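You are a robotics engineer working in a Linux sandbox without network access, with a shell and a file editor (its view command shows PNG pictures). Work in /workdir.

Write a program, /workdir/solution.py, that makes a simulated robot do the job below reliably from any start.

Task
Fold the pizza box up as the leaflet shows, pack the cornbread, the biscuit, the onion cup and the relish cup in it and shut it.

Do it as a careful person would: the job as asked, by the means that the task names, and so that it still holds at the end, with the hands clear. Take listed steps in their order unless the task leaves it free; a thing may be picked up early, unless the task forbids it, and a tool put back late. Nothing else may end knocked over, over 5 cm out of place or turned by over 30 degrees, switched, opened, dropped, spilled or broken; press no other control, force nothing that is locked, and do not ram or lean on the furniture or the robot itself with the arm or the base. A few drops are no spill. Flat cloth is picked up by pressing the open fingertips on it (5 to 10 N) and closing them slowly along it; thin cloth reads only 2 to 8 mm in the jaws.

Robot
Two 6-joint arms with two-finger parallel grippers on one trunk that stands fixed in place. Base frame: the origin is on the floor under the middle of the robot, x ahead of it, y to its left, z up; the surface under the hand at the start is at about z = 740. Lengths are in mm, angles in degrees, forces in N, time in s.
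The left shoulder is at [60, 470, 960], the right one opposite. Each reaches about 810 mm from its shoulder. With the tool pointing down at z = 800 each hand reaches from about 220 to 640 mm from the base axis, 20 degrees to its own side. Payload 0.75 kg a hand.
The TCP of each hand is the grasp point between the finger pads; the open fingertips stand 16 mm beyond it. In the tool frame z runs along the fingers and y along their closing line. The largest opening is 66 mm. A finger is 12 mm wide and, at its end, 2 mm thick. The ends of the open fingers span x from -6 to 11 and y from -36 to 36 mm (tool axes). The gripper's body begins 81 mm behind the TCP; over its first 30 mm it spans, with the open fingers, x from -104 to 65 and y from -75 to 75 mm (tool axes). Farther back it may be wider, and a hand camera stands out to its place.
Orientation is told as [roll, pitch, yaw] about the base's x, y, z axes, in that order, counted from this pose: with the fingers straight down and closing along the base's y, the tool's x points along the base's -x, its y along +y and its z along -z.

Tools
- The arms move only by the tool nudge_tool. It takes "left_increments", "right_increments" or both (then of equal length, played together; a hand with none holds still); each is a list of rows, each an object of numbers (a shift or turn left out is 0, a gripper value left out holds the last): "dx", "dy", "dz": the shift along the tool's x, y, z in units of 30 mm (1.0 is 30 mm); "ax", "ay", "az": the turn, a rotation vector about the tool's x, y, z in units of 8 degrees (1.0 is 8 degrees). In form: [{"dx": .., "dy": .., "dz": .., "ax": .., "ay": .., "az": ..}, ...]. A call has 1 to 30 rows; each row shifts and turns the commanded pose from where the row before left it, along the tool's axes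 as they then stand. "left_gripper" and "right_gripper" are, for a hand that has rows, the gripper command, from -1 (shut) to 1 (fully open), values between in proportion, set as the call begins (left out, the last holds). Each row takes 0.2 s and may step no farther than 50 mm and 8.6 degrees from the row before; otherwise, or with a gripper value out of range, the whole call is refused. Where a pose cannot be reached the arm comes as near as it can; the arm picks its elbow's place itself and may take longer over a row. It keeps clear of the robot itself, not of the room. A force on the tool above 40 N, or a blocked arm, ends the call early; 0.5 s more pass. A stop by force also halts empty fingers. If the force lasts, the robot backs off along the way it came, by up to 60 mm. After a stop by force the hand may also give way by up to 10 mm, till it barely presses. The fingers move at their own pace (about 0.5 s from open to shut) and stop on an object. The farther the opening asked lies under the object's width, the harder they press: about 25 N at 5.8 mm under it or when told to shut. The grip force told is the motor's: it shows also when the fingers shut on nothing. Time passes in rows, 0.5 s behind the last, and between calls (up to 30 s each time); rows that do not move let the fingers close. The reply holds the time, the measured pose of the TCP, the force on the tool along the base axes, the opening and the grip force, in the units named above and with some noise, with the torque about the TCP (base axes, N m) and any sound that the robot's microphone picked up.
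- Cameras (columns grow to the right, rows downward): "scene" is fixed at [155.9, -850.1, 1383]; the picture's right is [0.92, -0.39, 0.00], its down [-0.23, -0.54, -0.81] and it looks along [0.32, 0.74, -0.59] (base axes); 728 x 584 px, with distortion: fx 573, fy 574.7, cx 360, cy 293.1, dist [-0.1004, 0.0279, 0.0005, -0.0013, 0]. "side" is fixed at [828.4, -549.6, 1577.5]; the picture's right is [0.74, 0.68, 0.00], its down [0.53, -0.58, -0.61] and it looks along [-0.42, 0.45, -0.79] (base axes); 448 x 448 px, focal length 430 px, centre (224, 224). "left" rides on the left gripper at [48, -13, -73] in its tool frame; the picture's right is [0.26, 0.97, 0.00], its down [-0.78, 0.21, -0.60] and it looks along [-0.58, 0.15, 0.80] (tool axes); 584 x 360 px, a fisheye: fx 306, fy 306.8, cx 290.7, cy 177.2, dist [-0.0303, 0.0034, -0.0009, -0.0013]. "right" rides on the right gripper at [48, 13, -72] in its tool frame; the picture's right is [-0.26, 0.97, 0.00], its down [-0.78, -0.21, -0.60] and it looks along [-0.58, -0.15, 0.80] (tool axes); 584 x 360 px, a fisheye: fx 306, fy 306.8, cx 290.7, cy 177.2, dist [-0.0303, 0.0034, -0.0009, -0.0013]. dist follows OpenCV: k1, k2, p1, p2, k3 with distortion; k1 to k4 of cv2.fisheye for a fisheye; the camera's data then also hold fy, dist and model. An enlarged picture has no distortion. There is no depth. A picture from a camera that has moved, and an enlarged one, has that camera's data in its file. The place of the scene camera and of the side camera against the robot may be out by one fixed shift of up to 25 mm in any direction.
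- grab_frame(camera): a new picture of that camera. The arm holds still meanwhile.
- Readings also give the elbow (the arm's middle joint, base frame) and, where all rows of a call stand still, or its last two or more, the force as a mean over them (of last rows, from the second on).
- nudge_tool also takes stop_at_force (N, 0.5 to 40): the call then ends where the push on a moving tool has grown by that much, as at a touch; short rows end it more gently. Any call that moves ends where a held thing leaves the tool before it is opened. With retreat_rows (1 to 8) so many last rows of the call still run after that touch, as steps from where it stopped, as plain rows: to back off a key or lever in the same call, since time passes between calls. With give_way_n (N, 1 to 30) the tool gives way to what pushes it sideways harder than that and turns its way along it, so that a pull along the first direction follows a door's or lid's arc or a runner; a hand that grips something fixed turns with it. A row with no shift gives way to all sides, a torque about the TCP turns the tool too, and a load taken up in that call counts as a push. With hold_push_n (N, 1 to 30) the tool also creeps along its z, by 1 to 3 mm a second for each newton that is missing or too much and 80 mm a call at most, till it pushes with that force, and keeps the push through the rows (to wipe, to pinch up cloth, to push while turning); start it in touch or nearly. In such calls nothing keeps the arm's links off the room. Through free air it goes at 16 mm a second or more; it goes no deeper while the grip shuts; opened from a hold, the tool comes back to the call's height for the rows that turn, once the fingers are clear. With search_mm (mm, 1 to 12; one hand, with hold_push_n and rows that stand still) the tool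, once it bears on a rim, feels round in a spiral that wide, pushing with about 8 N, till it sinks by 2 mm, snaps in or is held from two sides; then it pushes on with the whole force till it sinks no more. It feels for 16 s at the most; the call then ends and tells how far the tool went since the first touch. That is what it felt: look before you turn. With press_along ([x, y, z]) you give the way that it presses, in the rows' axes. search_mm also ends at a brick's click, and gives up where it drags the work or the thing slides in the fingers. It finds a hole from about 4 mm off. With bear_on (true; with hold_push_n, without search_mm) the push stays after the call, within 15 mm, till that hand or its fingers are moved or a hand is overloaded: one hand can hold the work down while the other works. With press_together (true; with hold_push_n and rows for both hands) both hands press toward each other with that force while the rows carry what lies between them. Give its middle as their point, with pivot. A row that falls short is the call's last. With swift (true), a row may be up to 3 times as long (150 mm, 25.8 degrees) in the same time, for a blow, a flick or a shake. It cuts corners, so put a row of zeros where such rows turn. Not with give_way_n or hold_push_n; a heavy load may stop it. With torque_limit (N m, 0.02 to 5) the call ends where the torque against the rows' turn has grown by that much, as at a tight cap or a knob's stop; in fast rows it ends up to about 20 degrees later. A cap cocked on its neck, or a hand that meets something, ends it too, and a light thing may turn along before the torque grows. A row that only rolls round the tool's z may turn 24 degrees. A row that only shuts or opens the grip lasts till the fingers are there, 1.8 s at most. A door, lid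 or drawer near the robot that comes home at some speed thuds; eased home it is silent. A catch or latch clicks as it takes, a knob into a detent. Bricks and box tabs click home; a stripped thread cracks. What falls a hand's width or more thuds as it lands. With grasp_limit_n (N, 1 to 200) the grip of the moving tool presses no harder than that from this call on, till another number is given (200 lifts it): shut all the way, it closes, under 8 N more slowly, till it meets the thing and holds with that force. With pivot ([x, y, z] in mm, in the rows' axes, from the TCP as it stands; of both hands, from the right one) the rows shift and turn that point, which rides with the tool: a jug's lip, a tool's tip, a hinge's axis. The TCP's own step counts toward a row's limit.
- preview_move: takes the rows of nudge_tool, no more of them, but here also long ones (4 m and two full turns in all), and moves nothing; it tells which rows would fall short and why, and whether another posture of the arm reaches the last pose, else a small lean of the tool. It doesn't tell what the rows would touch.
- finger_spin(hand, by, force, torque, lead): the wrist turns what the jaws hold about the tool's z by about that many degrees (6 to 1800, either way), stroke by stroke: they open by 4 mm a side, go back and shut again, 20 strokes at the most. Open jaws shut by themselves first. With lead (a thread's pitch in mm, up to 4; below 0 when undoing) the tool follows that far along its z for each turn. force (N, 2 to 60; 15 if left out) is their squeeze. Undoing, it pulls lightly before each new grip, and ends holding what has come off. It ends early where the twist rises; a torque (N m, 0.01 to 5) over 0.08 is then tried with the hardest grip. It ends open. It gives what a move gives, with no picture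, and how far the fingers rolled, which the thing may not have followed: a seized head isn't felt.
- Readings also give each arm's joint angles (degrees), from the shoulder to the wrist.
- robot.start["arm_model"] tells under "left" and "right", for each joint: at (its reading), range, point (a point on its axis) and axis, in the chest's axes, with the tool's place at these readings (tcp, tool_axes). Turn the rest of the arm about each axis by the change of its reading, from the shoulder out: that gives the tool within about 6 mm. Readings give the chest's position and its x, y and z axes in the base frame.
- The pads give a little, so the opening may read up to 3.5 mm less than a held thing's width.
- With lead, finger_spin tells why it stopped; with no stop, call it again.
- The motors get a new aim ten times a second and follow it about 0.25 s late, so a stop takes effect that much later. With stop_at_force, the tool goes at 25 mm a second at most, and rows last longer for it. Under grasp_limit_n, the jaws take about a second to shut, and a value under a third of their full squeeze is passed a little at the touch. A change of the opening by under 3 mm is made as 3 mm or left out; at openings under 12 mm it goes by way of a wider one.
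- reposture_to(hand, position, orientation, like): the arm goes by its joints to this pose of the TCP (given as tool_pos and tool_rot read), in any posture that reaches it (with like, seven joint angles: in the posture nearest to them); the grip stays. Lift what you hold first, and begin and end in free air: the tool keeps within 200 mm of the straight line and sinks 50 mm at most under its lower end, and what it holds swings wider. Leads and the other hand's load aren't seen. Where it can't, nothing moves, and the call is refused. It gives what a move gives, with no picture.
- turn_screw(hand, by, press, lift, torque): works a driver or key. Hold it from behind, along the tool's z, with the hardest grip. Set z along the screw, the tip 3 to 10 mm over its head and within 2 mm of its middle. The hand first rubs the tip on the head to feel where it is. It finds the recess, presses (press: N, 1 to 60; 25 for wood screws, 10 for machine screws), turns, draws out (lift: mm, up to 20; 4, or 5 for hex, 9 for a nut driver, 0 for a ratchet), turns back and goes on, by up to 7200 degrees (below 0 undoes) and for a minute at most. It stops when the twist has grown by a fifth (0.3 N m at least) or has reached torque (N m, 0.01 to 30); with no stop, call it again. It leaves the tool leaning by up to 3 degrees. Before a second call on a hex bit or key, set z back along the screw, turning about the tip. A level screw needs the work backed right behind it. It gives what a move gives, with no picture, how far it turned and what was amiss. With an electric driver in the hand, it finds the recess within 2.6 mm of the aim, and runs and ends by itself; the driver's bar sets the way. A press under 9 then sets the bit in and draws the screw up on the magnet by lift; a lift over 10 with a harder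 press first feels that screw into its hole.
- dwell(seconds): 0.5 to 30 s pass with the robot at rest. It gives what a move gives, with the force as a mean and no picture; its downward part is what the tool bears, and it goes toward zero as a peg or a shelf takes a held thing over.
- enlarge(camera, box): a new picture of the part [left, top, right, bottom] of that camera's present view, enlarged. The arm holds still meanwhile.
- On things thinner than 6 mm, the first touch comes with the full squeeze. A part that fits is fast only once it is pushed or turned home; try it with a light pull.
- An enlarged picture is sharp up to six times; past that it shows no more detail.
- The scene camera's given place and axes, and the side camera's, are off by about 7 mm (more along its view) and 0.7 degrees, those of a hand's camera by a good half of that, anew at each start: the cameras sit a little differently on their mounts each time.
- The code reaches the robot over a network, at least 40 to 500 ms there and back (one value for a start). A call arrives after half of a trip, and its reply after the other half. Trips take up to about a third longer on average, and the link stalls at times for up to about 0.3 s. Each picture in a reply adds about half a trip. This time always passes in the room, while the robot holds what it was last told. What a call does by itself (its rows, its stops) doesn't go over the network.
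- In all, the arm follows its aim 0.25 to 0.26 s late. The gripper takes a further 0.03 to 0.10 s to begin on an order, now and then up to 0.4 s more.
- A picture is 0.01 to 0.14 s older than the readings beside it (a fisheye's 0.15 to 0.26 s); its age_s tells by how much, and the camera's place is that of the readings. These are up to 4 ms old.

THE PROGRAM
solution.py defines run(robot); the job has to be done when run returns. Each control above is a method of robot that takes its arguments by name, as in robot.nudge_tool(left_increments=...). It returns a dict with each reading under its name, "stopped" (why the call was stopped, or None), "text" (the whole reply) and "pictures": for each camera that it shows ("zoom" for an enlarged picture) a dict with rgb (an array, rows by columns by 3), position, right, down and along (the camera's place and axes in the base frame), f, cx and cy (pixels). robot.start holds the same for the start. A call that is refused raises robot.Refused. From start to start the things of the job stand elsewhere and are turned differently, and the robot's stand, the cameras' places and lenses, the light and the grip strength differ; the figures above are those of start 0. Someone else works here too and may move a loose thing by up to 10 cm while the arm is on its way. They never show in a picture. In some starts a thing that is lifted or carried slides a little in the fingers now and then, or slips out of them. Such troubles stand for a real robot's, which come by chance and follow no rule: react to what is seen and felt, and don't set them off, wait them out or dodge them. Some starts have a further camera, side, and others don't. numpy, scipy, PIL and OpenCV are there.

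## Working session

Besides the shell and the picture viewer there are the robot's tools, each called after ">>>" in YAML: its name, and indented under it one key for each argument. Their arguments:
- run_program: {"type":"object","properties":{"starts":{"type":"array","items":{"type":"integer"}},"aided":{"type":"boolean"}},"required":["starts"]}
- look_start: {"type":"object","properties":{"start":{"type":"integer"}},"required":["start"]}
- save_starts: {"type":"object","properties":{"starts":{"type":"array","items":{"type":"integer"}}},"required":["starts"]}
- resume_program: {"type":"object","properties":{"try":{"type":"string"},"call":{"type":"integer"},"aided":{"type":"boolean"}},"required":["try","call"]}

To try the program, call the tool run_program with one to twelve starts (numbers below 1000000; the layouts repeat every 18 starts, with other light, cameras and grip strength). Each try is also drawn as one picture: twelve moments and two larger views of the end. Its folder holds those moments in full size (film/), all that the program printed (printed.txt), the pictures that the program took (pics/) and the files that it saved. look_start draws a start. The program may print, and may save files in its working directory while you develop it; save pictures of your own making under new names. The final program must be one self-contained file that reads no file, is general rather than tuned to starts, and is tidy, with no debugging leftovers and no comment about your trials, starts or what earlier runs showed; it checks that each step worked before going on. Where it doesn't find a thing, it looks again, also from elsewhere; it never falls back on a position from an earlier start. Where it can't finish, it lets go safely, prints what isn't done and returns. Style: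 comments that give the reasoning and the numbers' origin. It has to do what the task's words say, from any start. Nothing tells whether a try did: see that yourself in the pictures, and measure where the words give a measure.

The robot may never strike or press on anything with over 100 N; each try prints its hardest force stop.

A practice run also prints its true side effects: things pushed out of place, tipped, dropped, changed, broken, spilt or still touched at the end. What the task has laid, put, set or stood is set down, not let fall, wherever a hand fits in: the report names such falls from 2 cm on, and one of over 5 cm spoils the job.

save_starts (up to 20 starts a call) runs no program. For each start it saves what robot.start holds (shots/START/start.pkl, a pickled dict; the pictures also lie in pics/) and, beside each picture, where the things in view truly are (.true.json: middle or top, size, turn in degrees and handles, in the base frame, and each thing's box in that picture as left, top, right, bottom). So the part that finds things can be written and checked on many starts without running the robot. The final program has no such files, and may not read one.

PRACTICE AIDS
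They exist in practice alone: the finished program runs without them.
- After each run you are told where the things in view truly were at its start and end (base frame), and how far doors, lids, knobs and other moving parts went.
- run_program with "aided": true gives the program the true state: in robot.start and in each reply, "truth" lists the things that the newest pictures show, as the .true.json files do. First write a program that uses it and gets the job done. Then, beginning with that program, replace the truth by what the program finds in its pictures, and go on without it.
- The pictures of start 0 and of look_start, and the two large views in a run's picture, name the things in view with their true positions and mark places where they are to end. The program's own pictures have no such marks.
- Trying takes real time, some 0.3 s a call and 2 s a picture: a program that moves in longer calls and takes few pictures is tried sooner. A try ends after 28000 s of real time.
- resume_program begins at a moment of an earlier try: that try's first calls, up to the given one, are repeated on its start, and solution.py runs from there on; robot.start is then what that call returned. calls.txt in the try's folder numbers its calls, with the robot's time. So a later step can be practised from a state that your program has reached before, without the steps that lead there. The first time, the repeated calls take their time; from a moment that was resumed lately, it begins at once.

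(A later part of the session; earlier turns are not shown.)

View /workdir/runs/002_start0/film.png

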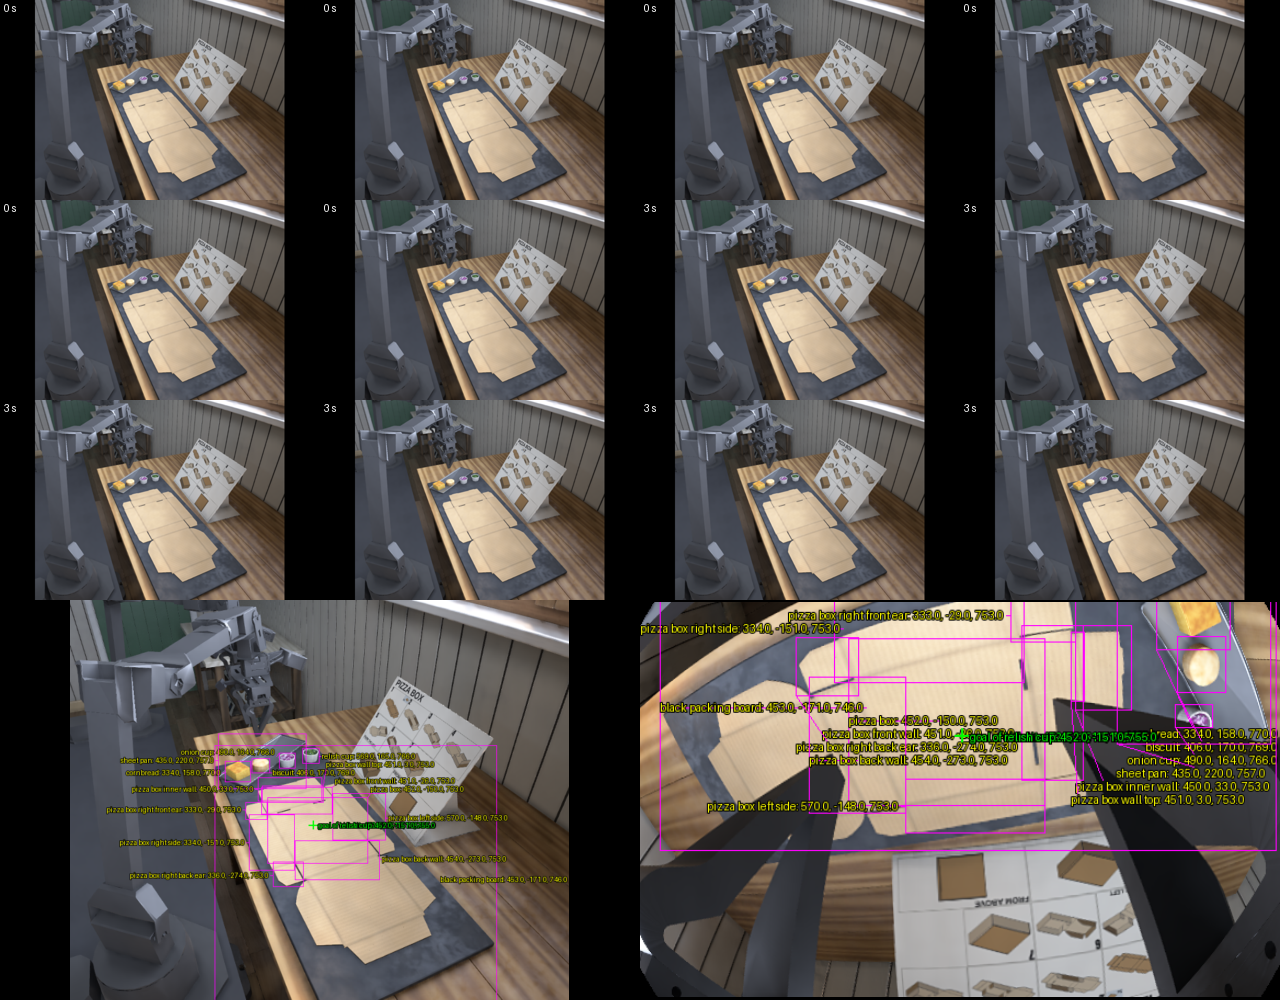

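View /workdir/runs/002_start0/pics/001_zoom.png

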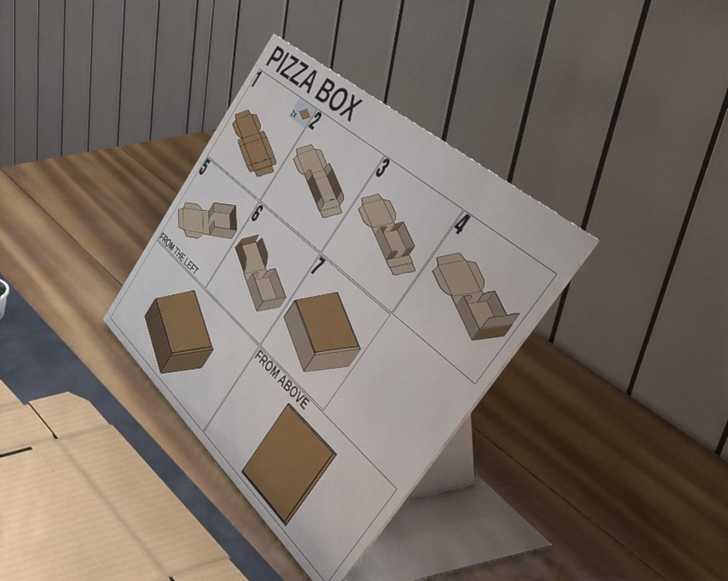

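View /workdir/runs/002_start0/pics/006_zoom.png

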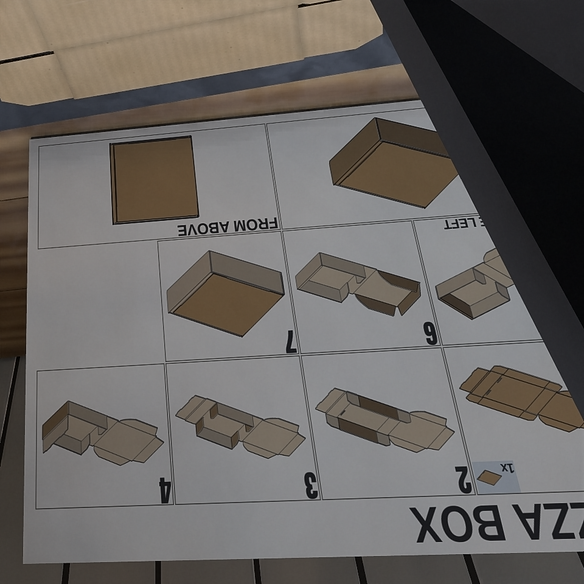

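View /workdir/runs/002_start0/pics/007_zoom.png

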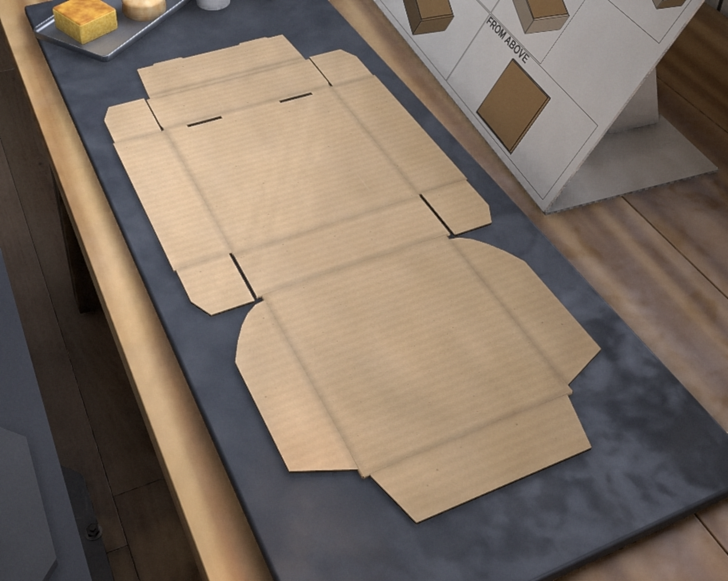

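View /workdir/runs/002_start0/pics/010_zoom.png

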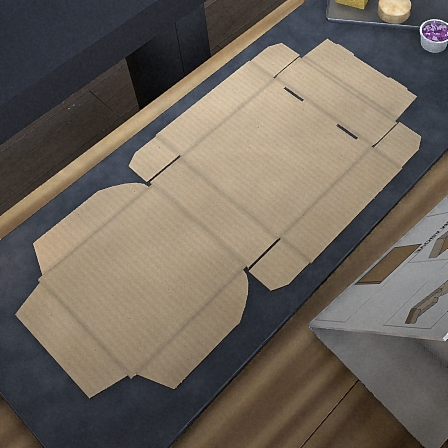

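```bash
cd /workdir; cat > solution.py <<'E'
import pickle
def run(robot):
    for b in ([235,335,305,360],[240,280,370,360],[295,275,365,330],[355,270,425,320],[410,262,460,312],[240,215,340,285],[350,205,450,275]):
        r=robot.enlarge(camera='right', box=b)
    r=robot.nudge_tool(right_increments=[{'ay':0.6,'dy':0.3}]*6)
    print(r['text'])
    r=robot.grab_frame(camera='right')
    print(r['text'])
E
python3 - <<'E'
import cv2,numpy as np,pickle,json
ims=[]
for i in range(18):
    s=pickle.load(open(f'shots/{i}/start.pkl','rb'))
    print(i,list(s['pictures'].keys()),s['pictures']['scene']['position'],s['pictures']['scene']['rgb'].shape,s['left_tool_pos'],s['right_tool_pos'],s['chest position'])
    im=cv2.resize(s['pictures']['scene']['rgb'][...,::-1],(485,389));cv2.putText(im,str(i),(5,25),0,1,(0,255,255),2)
    ims.append(im)
    T={}
    for c in s['pictures']:
        j=json.load(open(f'shots/{i}/pics/000_{c}.true.json'))
        if i==0 and c=='scene': print(j)
        for t in (j if isinstance(j,list) else j['things']): T[t['name']]=t
    for n in T:
        if n in('pizza box','cornbread','biscuit','onion cup','relish cup','sheet pan','black packing board') or 'box' not in n: print('    ',n,T[n].get('centre'),T[n].get('size'),T[n].get('yaw'))
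cv2.imwrite('pics/all0.png',np.vstack([np.hstack(ims[k:k+3]) for k in (0,3,6)]))
cv2.imwrite('pics/all1.png',np.vstack([np.hstack(ims[k:k+3]) for k in (9,12,15)]))
E
```

```text
0 ['scene', 'right', 'left', 'side'] [ 155.9 -850.1 1383. ] (584, 728, 3) [367.0, 200.6, 1024.4] [331.9, -118.9, 1041.0] [-0.0, 0.1, 959.9]
{'time_s': 0.0, 'things': [{'name': 'pizza box', 'centre': [452.0, -150.0, 753.0], 'size': [183.0, 193.0, 3.0], 'yaw': -179.0, 'tilt': 0, 'foot_top_z': [752.0, 755.0], 'box': [288, 288, 434, 384]}, {'name': 'cornbread', 'centre': [334.0, 158.0, 770.0], 'size': [55.0, 50.0, 28.0], 'yaw': -68.0, 'tilt': 0, 'foot_top_z': [756.0, 784.0], 'box': [226, 235, 263, 265]}, {'name': 'pizza box inside', 'top': [452.0, -151.0, 755.0], 'size': [156.0, 156.0], 'yaw': -179.0}, {'name': 'biscuit', 'centre': [406.0, 170.0, 769.0], 'size': [52.0, 52.0, 27.0], 'yaw': 103.0, 'tilt': 0, 'foot_top_z': [756.0, 783.0], 'box': [265, 231, 291, 252]}, {'name': 'onion cup', 'centre': [490.0, 164.0, 766.0], 'size': [49.0, 49.0, 28.0], 'yaw': 91.0, 'tilt': 0, 'foot_top_z': [752.0, 780.0], 'box': [305, 223, 328, 245]}, {'name': 'relish cup', 'centre': [569.0, 165.0, 766.0], 'size': [49.0, 49.0, 28.0], 'yaw': 91.0, 'tilt': 0, 'foot_top_z': [752.0, 780.0], 'box': [339, 216, 363, 238]}, {'name': 'sheet pan', 'centre': [435.0, 220.0, 757.0], 'size': [110.0, 320.0, 10.0], 'yaw': 126.0, 'tilt': 0, 'foot_top_z': [752.0, 762.0], 'box': [216, 195, 344, 275]}, {'name': 'pizza box right side', 'centre': [334.0, -151.0, 753.0], 'moves': 'turns', 'axis': [-0.01, 1.0, 0.0], 'pivot': [361.0, -151.0, 753.0], 'now': 0.0, 'shut_open': [90.0, 0.0], 'box': [261, 313, 327, 394]}, {'name': 'pizza box right front ear', 'centre': [333.0, -29.0, 753.0], 'handles': [[337.0, -6.0, 753.0]], 'moves': 'turns', 'axis':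 [1.0, 0.01, 0.0], 'pivot': [333.0, -58.0, 753.0], 'now': -0.0, 'shut_open': [90.0, 0.0], 'box': [256, 295, 287, 320]}, {'name': 'black packing board', 'centre': [453.0, -171.0, 746.0], 'size': [840.0, 340.0, 12.0], 'yaw': -89.0, 'tilt': 0, 'foot_top_z': [740.0, 752.0], 'box': [211, 212, 622, 599]}, {'name': 'pizza box front wall', 'centre': [451.0, -26.0, 753.0], 'moves': 'turns', 'axis': [1.0, 0.01, 0.0], 'pivot': [451.0, -53.0, 753.0], 'now': -0.0, 'shut_open': [90.0, 0.0], 'box': [279, 273, 382, 312]}, {'name': 'pizza box right back ear', 'centre': [336.0, -274.0, 753.0], 'handles': [[340.0, -296.0, 753.0]], 'moves': 'turns', 'axis': [-1.0, -0.01, 0.0], 'pivot': [335.0, -244.0, 753.0], 'now': 0.0, 'shut_open': [90.0, 0.0], 'box': [296, 382, 340, 418]}, {'name': 'pizza box inner wall', 'centre': [450.0, 33.0, 753.0], 'handles': [[450.0, 51.0, 753.0]], 'moves': 'turns', 'axis': [1.0, 0.01, 0.0], 'pivot': [451.0, 7.0, 753.0], 'now': 0.0, 'shut_open': [90.0, 0.0], 'box': [274, 259, 367, 293]}, {'name': 'pizza box wall top', 'centre': [451.0, 3.0, 753.0], 'moves': 'turns', 'axis': [1.0, 0.01, 0.0], 'pivot': [451.0, 0.0, 753.0], 'now': -0.0, 'shut_open': [90.0, 0.0], 'box': [280, 271, 369, 295]}, {'name': 'pizza box back wall', 'centre': [454.0, -273.0, 753.0], 'moves': 'turns', 'axis': [-1.0, -0.01, 0.0], 'pivot': [453.0, -246.0, 753.0], 'now': -0.0, 'shut_open': [90.0, 0.0], 'box': [328, 351, 451, 408]}, {'name': 'pizza box left side', 'centre': [570.0, -148.0, 753.0], 'moves': 'turns', 'axis': [0.01, -1.0, 0.0], 'pivot': [544.0, -149.0, 753.0], 'now': 0.0, 'shut_open': [90.0, 0.0], 'box': [383, 282, 460, 350]}]}
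     pizza box [452.0, -150.0, 753.0] [183.0, 193.0, 3.0] -179.0
     cornbread [334.0, 158.0, 770.0] [55.0, 50.0, 28.0] -68.0
     biscuit [406.0, 170.0, 769.0] [52.0, 52.0, 27.0] 103.0
     onion cup [490.0, 164.0, 766.0] [49.0, 49.0, 28.0] 91.0
     relish cup [569.0, 165.0, 766.0] [49.0, 49.0, 28.0] 91.0
     sheet pan [435.0, 220.0, 757.0] [110.0, 320.0, 10.0] 126.0
     black packing board [453.0, -171.0, 746.0] [840.0, 340.0, 12.0] -89.0
1 ['scene', 'right', 'left', 'side'] [ 242.4  954.9 1550.2] (584, 728, 3) [345.6, 235.4, 1076.0] [346.7, -58.5, 981.6] [0.1, -0.0, 959.9]
     pizza box [438.0, -76.0, 753.0] [183.0, 193.0, 3.0] 180.0
     cornbread [323.0, 236.0, 776.0] [55.0, 50.0, 28.0] -88.0
     biscuit [397.0, 241.0, 769.0] [52.0, 52.0, 27.0] 91.0
     onion cup [481.0, 237.0, 766.0] [49.0, 49.0, 28.0] 90.0
     relish cup [560.0, 236.0, 766.0] [49.0, 49.0, 28.0] 90.0
     black packing board [437.0, -98.0, 746.0] [840.0, 340.0, 12.0] -90.0
2 ['scene', 'right', 'left', 'side'] [-110.3 -639.4 1340.7] (584, 728, 3) [412.3, 292.6, 1007.6] [346.5, -60.5, 1019.1] [-0.1, 0.1, 960.0]
     pizza box [446.0, -103.0, 753.0] [183.0, 193.0, 3.0] -179.0
     cornbread [321.0, 208.0, 766.0] [55.0, 50.0, 28.0] -86.0
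     biscuit [401.0, 209.0, 765.0] [52.0, 52.0, 27.0] 91.0
     onion cup [480.0, 211.0, 766.0] [49.0, 49.0, 28.0] 91.0
     relish cup [561.0, 217.0, 775.0] [49.0, 49.0, 28.0] 92.0
     sheet pan [469.0, 303.0, 757.0] [110.0, 320.0, 10.0] 69.0
     black packing board [446.0, -125.0, 746.0] [840.0, 340.0, 12.0] -89.0
3 ['scene', 'right', 'left', 'side'] [-112.2  297.5 1400. ] (584, 728, 3) [364.2, 205.7, 1051.0] [389.1, -148.8, 956.1] [0.1, -0.0, 959.8]
     pizza box [449.0, -138.0, 753.0] [183.0, 193.0, 3.0] 180.0
     cornbread [328.0, 174.0, 772.0] [55.0, 50.0, 28.0] -86.0
     biscuit [409.0, 179.0, 775.0] [52.0, 52.0, 27.0] 88.0
     onion cup [491.0, 175.0, 766.0] [49.0, 49.0, 28.0] 90.0
     relish cup [570.0, 175.0, 766.0] [49.0, 49.0, 28.0] 90.0
     black packing board [449.0, -160.0, 746.0] [840.0, 340.0, 12.0] -90.0
4 ['scene', 'right', 'left', 'side'] [ 987.4  211.2 1468.2] (584, 728, 3) [372.7, 189.3, 1012.8] [372.7, -186.7, 985.9] [-0.1, 0.1, 960.0]
     pizza box [494.0, -171.0, 753.0] [183.0, 193.0, 3.0] -179.0
     cornbread [351.0, 140.0, 776.0] [55.0, 50.0, 28.0] -86.0
     biscuit [431.0, 141.0, 769.0] [52.0, 52.0, 27.0] 91.0
     onion cup [530.0, 143.0, 766.0] [49.0, 49.0, 28.0] 91.0
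     relish cup [609.0, 144.0, 766.0] [49.0, 49.0, 28.0] 91.0
     black packing board [494.0, -193.0, 746.0] [840.0, 340.0, 12.0] -89.0
     sheet pan [493.0, 218.0, 757.0] [110.0, 320.0, 10.0] -46.0
5 ['scene', 'right', 'left', 'side'] [1012.4  599.7 1788. ] (584, 728, 3) [347.0, 233.7, 1070.4] [341.2, -88.0, 986.9] [-0.1, -0.1, 960.1]
     pizza box [495.0, -56.0, 753.0] [183.0, 193.0, 3.0] -180.0
     cornbread [378.0, 256.0, 773.0] [55.0, 50.0, 28.0] -86.0
     biscuit [455.0, 257.0, 769.0] [52.0, 52.0, 27.0] 90.0
     onion cup [534.0, 258.0, 770.0] [49.0, 49.0, 28.0] 90.0
     relish cup [609.0, 285.0, 770.0] [49.0, 49.0, 28.0] 74.0
     black packing board [495.0, -78.0, 746.0] [840.0, 340.0, 12.0] -90.0
6 ['scene', 'right', 'left', 'side'] [ 680.5  239.7 1619.9] (584, 728, 3) [321.5, 146.7, 1011.9] [321.7, -145.1, 1046.7] [-0.0, -0.0, 960.1]
     pizza box [449.0, -159.0, 753.0] [183.0, 193.0, 3.0] 179.0
     cornbread [333.0, 150.0, 774.0] [55.0, 50.0, 28.0] -89.0
     biscuit [415.0, 157.0, 774.0] [52.0, 52.0, 27.0] 89.0
     onion cup [497.0, 184.0, 770.0] [49.0, 49.0, 28.0] 92.0
     relish cup [572.0, 153.0, 770.0] [49.0, 49.0, 28.0] 89.0
     sheet pan [462.0, 196.0, 757.0] [110.0, 320.0, 10.0] 81.0
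     black packing board [448.0, -181.0, 746.0] [840.0, 340.0, 12.0] -91.0
7 ['scene', 'right', 'left', 'side'] [ 204.6  681.3 1799.2] (584, 728, 3) [301.2, 740.0, 1012.1] [324.2, -141.6, 1056.9] [-0.2, 0.2, 960.0]
     pizza box [445.0, -137.0, 753.0] [183.0, 193.0, 3.0] 179.0
     cornbread [331.0, 177.0, 770.0] [55.0, 50.0, 28.0] -88.0
     biscuit [411.0, 177.0, 769.0] [52.0, 52.0, 27.0] 89.0
     onion cup [488.0, 179.0, 774.0] [49.0, 49.0, 28.0] 88.0
     relish cup [569.0, 175.0, 766.0] [49.0, 49.0, 28.0] 89.0
     black packing board [445.0, -159.0, 746.0] [840.0, 340.0, 12.0] -91.0
8 ['scene', 'right', 'left', 'side'] [ -86.7  462.7 1352.6] (584, 728, 3) [483.6, 331.8, 977.4] [350.4, -23.0, 954.8] [-0.0, -0.0, 959.9]
     pizza box [441.0, -55.0, 753.0] [183.0, 193.0, 3.0] 179.0
     cornbread [326.0, 259.0, 770.0] [55.0, 50.0, 28.0] -88.0
     biscuit [399.0, 245.0, 773.0] [52.0, 52.0, 27.0] 102.0
     onion cup [476.0, 254.0, 770.0] [49.0, 49.0, 28.0] 101.0
     relish cup [553.0, 269.0, 770.0] [49.0, 49.0, 28.0] 101.0
     black packing board [441.0, -77.0, 746.0] [840.0, 340.0, 12.0] -91.0
     sheet pan [426.0, 275.0, 757.0] [110.0, 320.0, 10.0] -92.0
9 ['scene', 'right', 'left', 'side'] [ 332.4 -795.  1489.4] (584, 728, 3) [336.4, 108.9, 1035.2] [380.5, -170.5, 979.0] [0.1, 0.0, 959.8]
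     pizza box [450.0, -177.0, 753.0] [183.0, 193.0, 3.0] -176.0
     cornbread [368.0, 124.0, 766.0] [55.0, 50.0, 28.0] -86.0
     biscuit [448.0, 126.0, 765.0] [52.0, 52.0, 27.0] 91.0
     onion cup [520.0, 153.0, 773.0] [49.0, 49.0, 28.0] 80.0
     relish cup [595.0, 132.0, 770.0] [49.0, 49.0, 28.0] 80.0
     black packing board [495.0, -208.0, 746.0] [840.0, 340.0, 12.0] -89.0
10 ['scene', 'right', 'left', 'side'] [ 704.9  608.  1399.6] (584, 728, 3) [399.9, 331.2, 1026.3] [349.7, -34.0, 976.6] [0.1, 0.1, 959.9]
     pizza box [447.0, -79.0, 753.0] [183.0, 193.0, 3.0] 179.0
     cornbread [336.0, 237.0, 770.0] [55.0, 50.0, 28.0] -88.0
     biscuit [416.0, 235.0, 769.0] [52.0, 52.0, 27.0] 89.0
     onion cup [495.0, 234.0, 770.0] [49.0, 49.0, 28.0] 89.0
     relish cup [574.0, 232.0, 770.0] [49.0, 49.0, 28.0] 89.0
     black packing board [447.0, -100.0, 746.0] [840.0, 340.0, 12.0] -91.0
     sheet pan [454.0, 235.0, 757.0] [110.0, 320.0, 10.0] -91.0
11 ['scene', 'right', 'left', 'side'] [ -32.4  377.7 1443.1] (584, 728, 3) [365.2, 293.8, 1039.1] [343.5, -76.3, 987.4] [0.1, -0.2, 960.0]
     pizza box [494.0, -31.0, 753.0] [183.0, 193.0, 3.0] 179.0
     cornbread [381.0, 284.0, 770.0] [55.0, 50.0, 28.0] -88.0
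     biscuit [461.0, 283.0, 769.0] [52.0, 52.0, 27.0] 89.0
     onion cup [540.0, 281.0, 770.0] [49.0, 49.0, 28.0] 89.0
     relish cup [619.0, 280.0, 770.0] [49.0, 49.0, 28.0] 89.0
     black packing board [493.0, -53.0, 746.0] [840.0, 340.0, 12.0] -91.0
     sheet pan [499.0, 282.0, 757.0] [110.0, 320.0, 10.0] -91.0
12 ['scene', 'right', 'left', 'side'] [ 738.7 -589.6 1516.3] (584, 728, 3) [298.7, 190.7, 1083.0] [347.5, -55.7, 997.1] [0.1, 0.2, 959.9]
     pizza box [408.0, -102.0, 754.0] [183.0, 193.0, 3.0] 180.0
     cornbread [305.0, 183.0, 774.0] [55.0, 50.0, 28.0] -78.0
     biscuit [379.0, 199.0, 769.0] [52.0, 52.0, 27.0] 102.0
     onion cup [452.0, 222.0, 773.0] [49.0, 49.0, 28.0] 101.0
     relish cup [528.0, 209.0, 766.0] [49.0, 49.0, 28.0] 89.0
     black packing board [408.0, -124.0, 746.0] [840.0, 340.0, 12.0] -90.0
13 ['scene', 'right', 'left', 'side'] [ 235.6 -816.3 1394.7] (584, 728, 3) [322.2, 145.0, 1018.8] [274.9, -87.6, 1057.4] [0.1, 0.0, 959.8]
     pizza box [444.0, -143.0, 754.0] [183.0, 193.0, 3.0] -180.0
     cornbread [326.0, 169.0, 770.0] [55.0, 50.0, 28.0] -87.0
     biscuit [405.0, 174.0, 769.0] [52.0, 52.0, 27.0] 89.0
     onion cup [482.0, 194.0, 770.0] [49.0, 49.0, 28.0] 78.0
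     relish cup [533.0, 170.0, 774.0] [49.0, 49.0, 28.0] 80.0
     sheet pan [422.0, 199.0, 757.0] [110.0, 320.0, 10.0] -84.0
     black packing board [444.0, -165.0, 746.0] [840.0, 340.0, 12.0] -90.0
14 ['scene', 'right', 'left', 'side'] [ 237.7 -727.9 1575.7] (584, 728, 3) [329.9, 127.3, 1046.7] [261.1, -124.5, 1077.8] [-0.1, 0.0, 960.0]
     pizza box [441.0, -165.0, 753.0] [183.0, 193.0, 3.0] 179.0
     cornbread [328.0, 150.0, 766.0] [55.0, 50.0, 28.0] -88.0
     biscuit [408.0, 149.0, 765.0] [52.0, 52.0, 27.0] 89.0
     onion cup [488.0, 168.0, 770.0] [49.0, 49.0, 28.0] 89.0
     relish cup [565.0, 165.0, 770.0] [49.0, 49.0, 28.0] 89.0
     sheet pan [460.0, 214.0, 757.0] [110.0, 320.0, 10.0] 50.0
     black packing board [440.0, -187.0, 746.0] [840.0, 340.0, 12.0] -91.0
15 ['scene', 'right', 'left', 'side'] [  14.6  419.4 1462.7] (584, 728, 3) [400.6, 306.3, 990.7] [276.0, -85.2, 1066.8] [-0.0, 0.1, 960.0]
     pizza box [448.0, -87.0, 753.0] [183.0, 193.0, 3.0] 179.0
     cornbread [340.0, 233.0, 774.0] [55.0, 50.0, 28.0] -83.0
     biscuit [417.0, 227.0, 769.0] [52.0, 52.0, 27.0] 89.0
     onion cup [493.0, 226.0, 770.0] [49.0, 49.0, 28.0] 92.0
     relish cup [543.0, 232.0, 770.0] [49.0, 49.0, 28.0] 69.0
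     sheet pan [435.0, 245.0, 757.0] [110.0, 320.0, 10.0] 75.0
     black packing board [447.0, -109.0, 746.0] [840.0, 340.0, 12.0] -91.0
16 ['scene', 'right', 'left', 'side'] [ 202.  -641.4 1502.7] (584, 728, 3) [449.2, 347.7, 1019.7] [350.3, -28.6, 1001.8] [0.1, 0.1, 960.1]
     pizza box [447.0, -47.0, 753.0] [183.0, 193.0, 3.0] -179.0
     cornbread [324.0, 264.0, 766.0] [55.0, 50.0, 28.0] -86.0
     biscuit [404.0, 266.0, 765.0] [52.0, 52.0, 27.0] 91.0
     onion cup [485.0, 271.0, 775.0] [49.0, 49.0, 28.0] 92.0
     relish cup [562.0, 268.0, 770.0] [49.0, 49.0, 28.0] 91.0
     sheet pan [483.0, 325.0, 757.0] [110.0, 320.0, 10.0] -119.0
     black packing board [447.0, -69.0, 746.0] [840.0, 340.0, 12.0] -89.0
17 ['scene', 'right', 'left', 'side'] [ 981.2 -320.5 1546.9] (584, 728, 3) [333.9, 115.1, 1017.9] [331.8, -119.3, 985.7] [-0.0, 0.0, 959.9]
     pizza box [440.0, -195.0, 753.0] [183.0, 193.0, 3.0] -180.0
     cornbread [319.0, 116.0, 766.0] [55.0, 50.0, 28.0] -88.0
     biscuit [399.0, 137.0, 775.0] [52.0, 52.0, 27.0] 90.0
     onion cup [483.0, 164.0, 770.0] [49.0, 49.0, 28.0] 83.0
     relish cup [550.0, 137.0, 773.0] [49.0, 49.0, 28.0] 84.0
     black packing board [440.0, -217.0, 746.0] [840.0, 340.0, 12.0] -90.0
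     sheet pan [418.0, 188.0, 757.0] [110.0, 320.0, 10.0] 79.0
```

>>> run_program:
  starts: [0]
  aided: true

```text
start 0: the program ran to its end; ended at 4 s after 9 calls; force stops 0; side effects: none; picture: runs/003_start0/film.png
truly, at the start (base frame, mm): pizza box middle [452.0, -150.0, 753.0], turned -179.0 degrees; cornbread middle [334.0, 158.0, 770.0], turned -68.0 degrees; pizza box inside top [452.0, -151.0, 755.0], turned -179.0 degrees; biscuit middle [406.0, 170.0, 769.0], turned 103.0 degrees; onion cup middle [490.0, 164.0, 766.0], turned 91.0 degrees; relish cup middle [569.0, 165.0, 766.0], turned 91.0 degrees; sheet pan middle [435.0, 220.0, 757.0], turned 126.0 degrees; pizza box right side middle [334.0, -151.0, 753.0], turned to 0.0 degrees (shut 90.0, open 0.0); pizza box right front ear middle [333.0, -29.0, 753.0], turned to -0.0 degrees (shut 90.0, open 0.0); black packing board middle [453.0, -171.0, 746.0], turned -89.0 degrees; pizza box front wall middle [451.0, -26.0, 753.0], turned to -0.0 degrees (shut 90.0, open 0.0); pizza box right back ear middle [336.0, -274.0, 753.0], turned to 0.0 degrees (shut 90.0, open 0.0); pizza box inner wall middle [450.0, 33.0, 753.0], turned to 0.0 degrees (shut 90.0, open 0.0); pizza box wall top middle [451.0, 3.0, 753.0], turned to -0.0 degrees (shut 90.0, open 0.0); pizza box back wall middle [454.0, -273.0, 753.0], turned to -0.0 degrees (shut 90.0, open 0.0); pizza box left side middle [570.0, -148.0, 753.0], turned to 0.0 degrees (shut 90.0, open 0.0)
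truly, at the end (base frame, mm): pizza box middle [452.0, -150.0, 753.0], turned -179.0 degrees; cornbread middle [334.0, 158.0, 770.0], turned -68.0 degrees; pizza box inside top [452.0, -151.0, 755.0], turned -179.0 degrees; biscuit middle [406.0, 170.0, 769.0], turned 103.0 degrees; onion cup middle [490.0, 164.0, 766.0], turned 91.0 degrees; relish cup middle [569.0, 165.0, 766.0], turned 91.0 degrees; sheet pan middle [435.0, 220.0, 757.0], turned 126.0 degrees; pizza box right front ear middle [333.0, -29.0, 753.0], turned to -0.0 degrees (shut 90.0, open 0.0); pizza box right side middle [334.0, -151.0, 753.0], turned to 0.0 degrees (shut 90.0, open 0.0); pizza box front wall middle [451.0, -26.0, 753.0], turned to -0.0 degrees (shut 90.0, open 0.0); pizza box wall top middle [451.0, 3.0, 753.0], turned to -0.0 degrees (shut 90.0, open 0.0); pizza box inner wall middle [450.0, 33.0, 753.0], turned to 0.0 degrees (shut 90.0, open 0.0); black packing board middle [453.0, -171.0, 746.0], turned -89.0 degrees; pizza box right back ear middle [336.0, -274.0, 753.0], turned to 0.0 degrees (shut 90.0, open 0.0); pizza box back wall middle [454.0, -273.0, 753.0], turned to -0.0 degrees (shut 90.0, open 0.0); pizza box left front ear middle [569.0, -26.0, 753.0], turned to -0.0 degrees (shut 90.0, open 0.0)
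truly, parts that move: pizza box right side turns from 90 (shut) to 0 (open) degrees: 0 at the start, 0 to 0 on the way, 0 at the end; pizza box right front ear turns from 90 (shut) to 0 (open) degrees: -0 at the start, -0 to -0 on the way, -0 at the end; pizza box front wall turns from 90 (shut) to 0 (open) degrees: -0 at the start, -0 to -0 on the way, -0 at the end; pizza box right back ear turns from 90 (shut) to 0 (open) degrees: 0 at the start, 0 to 0 on the way, 0 at the end; pizza box inner wall turns from 90 (shut) to 0 (open) degrees: 0 at the start, 0 to 0 on the way, 0 at the end; pizza box wall top turns from 90 (shut) to 0 (open) degrees: -0 at the start, -0 to -0 on the way, -0 at the end; pizza box back wall turns from 90 (shut) to 0 (open) degrees: -0 at the start, -0 to -0 on the way, -0 at the end; pizza box left side turns from 90 (shut) to 0 (open) degrees: 0 at the start, 0 to 0 on the way, 0 at the end
clock: 3.7
left_tool_pos: [366.7, 200.4, 1024.4]
left_tool_rot: [0.7, 1.1, -0.1]
left_contact_force: [-1.4, -0.1, -1.0]
left_torque: [-0.03, -0.09, 0.05]
left_opening: 66.0
left_grasp_force: 0.1
left_joint angles: [41.3, 10.5, 0.0, 83.3, 0.2, 87.5, 41.1]
left_elbow: [145.1, 394.9, 1243.9]
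right_tool_pos: [329.7, -68.7, 1040.0]
right_tool_rot: [-1.0, 27.5, 0.1]
right_contact_force: [-12.8, -12.7, -6.6]
right_torque: [0.07, -0.12, 0.0]
right_opening: 66.0
right_grasp_force: 0.1
right_joint angles: [48.2, 46.2, 0.0, 25.8, 24.0, 125.4, 58.9]
right_elbow: [232.1, -278.1, 1124.9]
right hand out of reach, approached as far as the arm can: row 6 (row 6: joint 5 at its end (1 is at the shoulder); short by 5.0 mm and 2.0 degrees)
right joints allow a turn about the tool's z of: [110.0, -230.0]
chest position: [-0.0, 0.1, 959.9]
chest axes: [[1.0, 0.0, 0.0], [0.0, 1.0, 0.0], [0.0, 0.0, 1.0]]
taken
```

```bash
cd /workdir; python3 - <<'E'
import cv2,numpy as np
ims=[cv2.imread(f'runs/003_start0/pics/00{i}_zoom.png') for i in range(1,8)]
print([i.shape for i in ims])
ims=[cv2.resize(i[::-1,::-1],(500,500)) for i in ims]
cv2.imwrite('pics/leaf.png',np.vstack([np.hstack(ims[1:4]),np.hstack(ims[4:7])]))
E
```

```text
[(584, 584, 3), (584, 584, 3), (584, 584, 3), (584, 584, 3), (584, 584, 3), (584, 584, 3), (584, 584, 3)]
```

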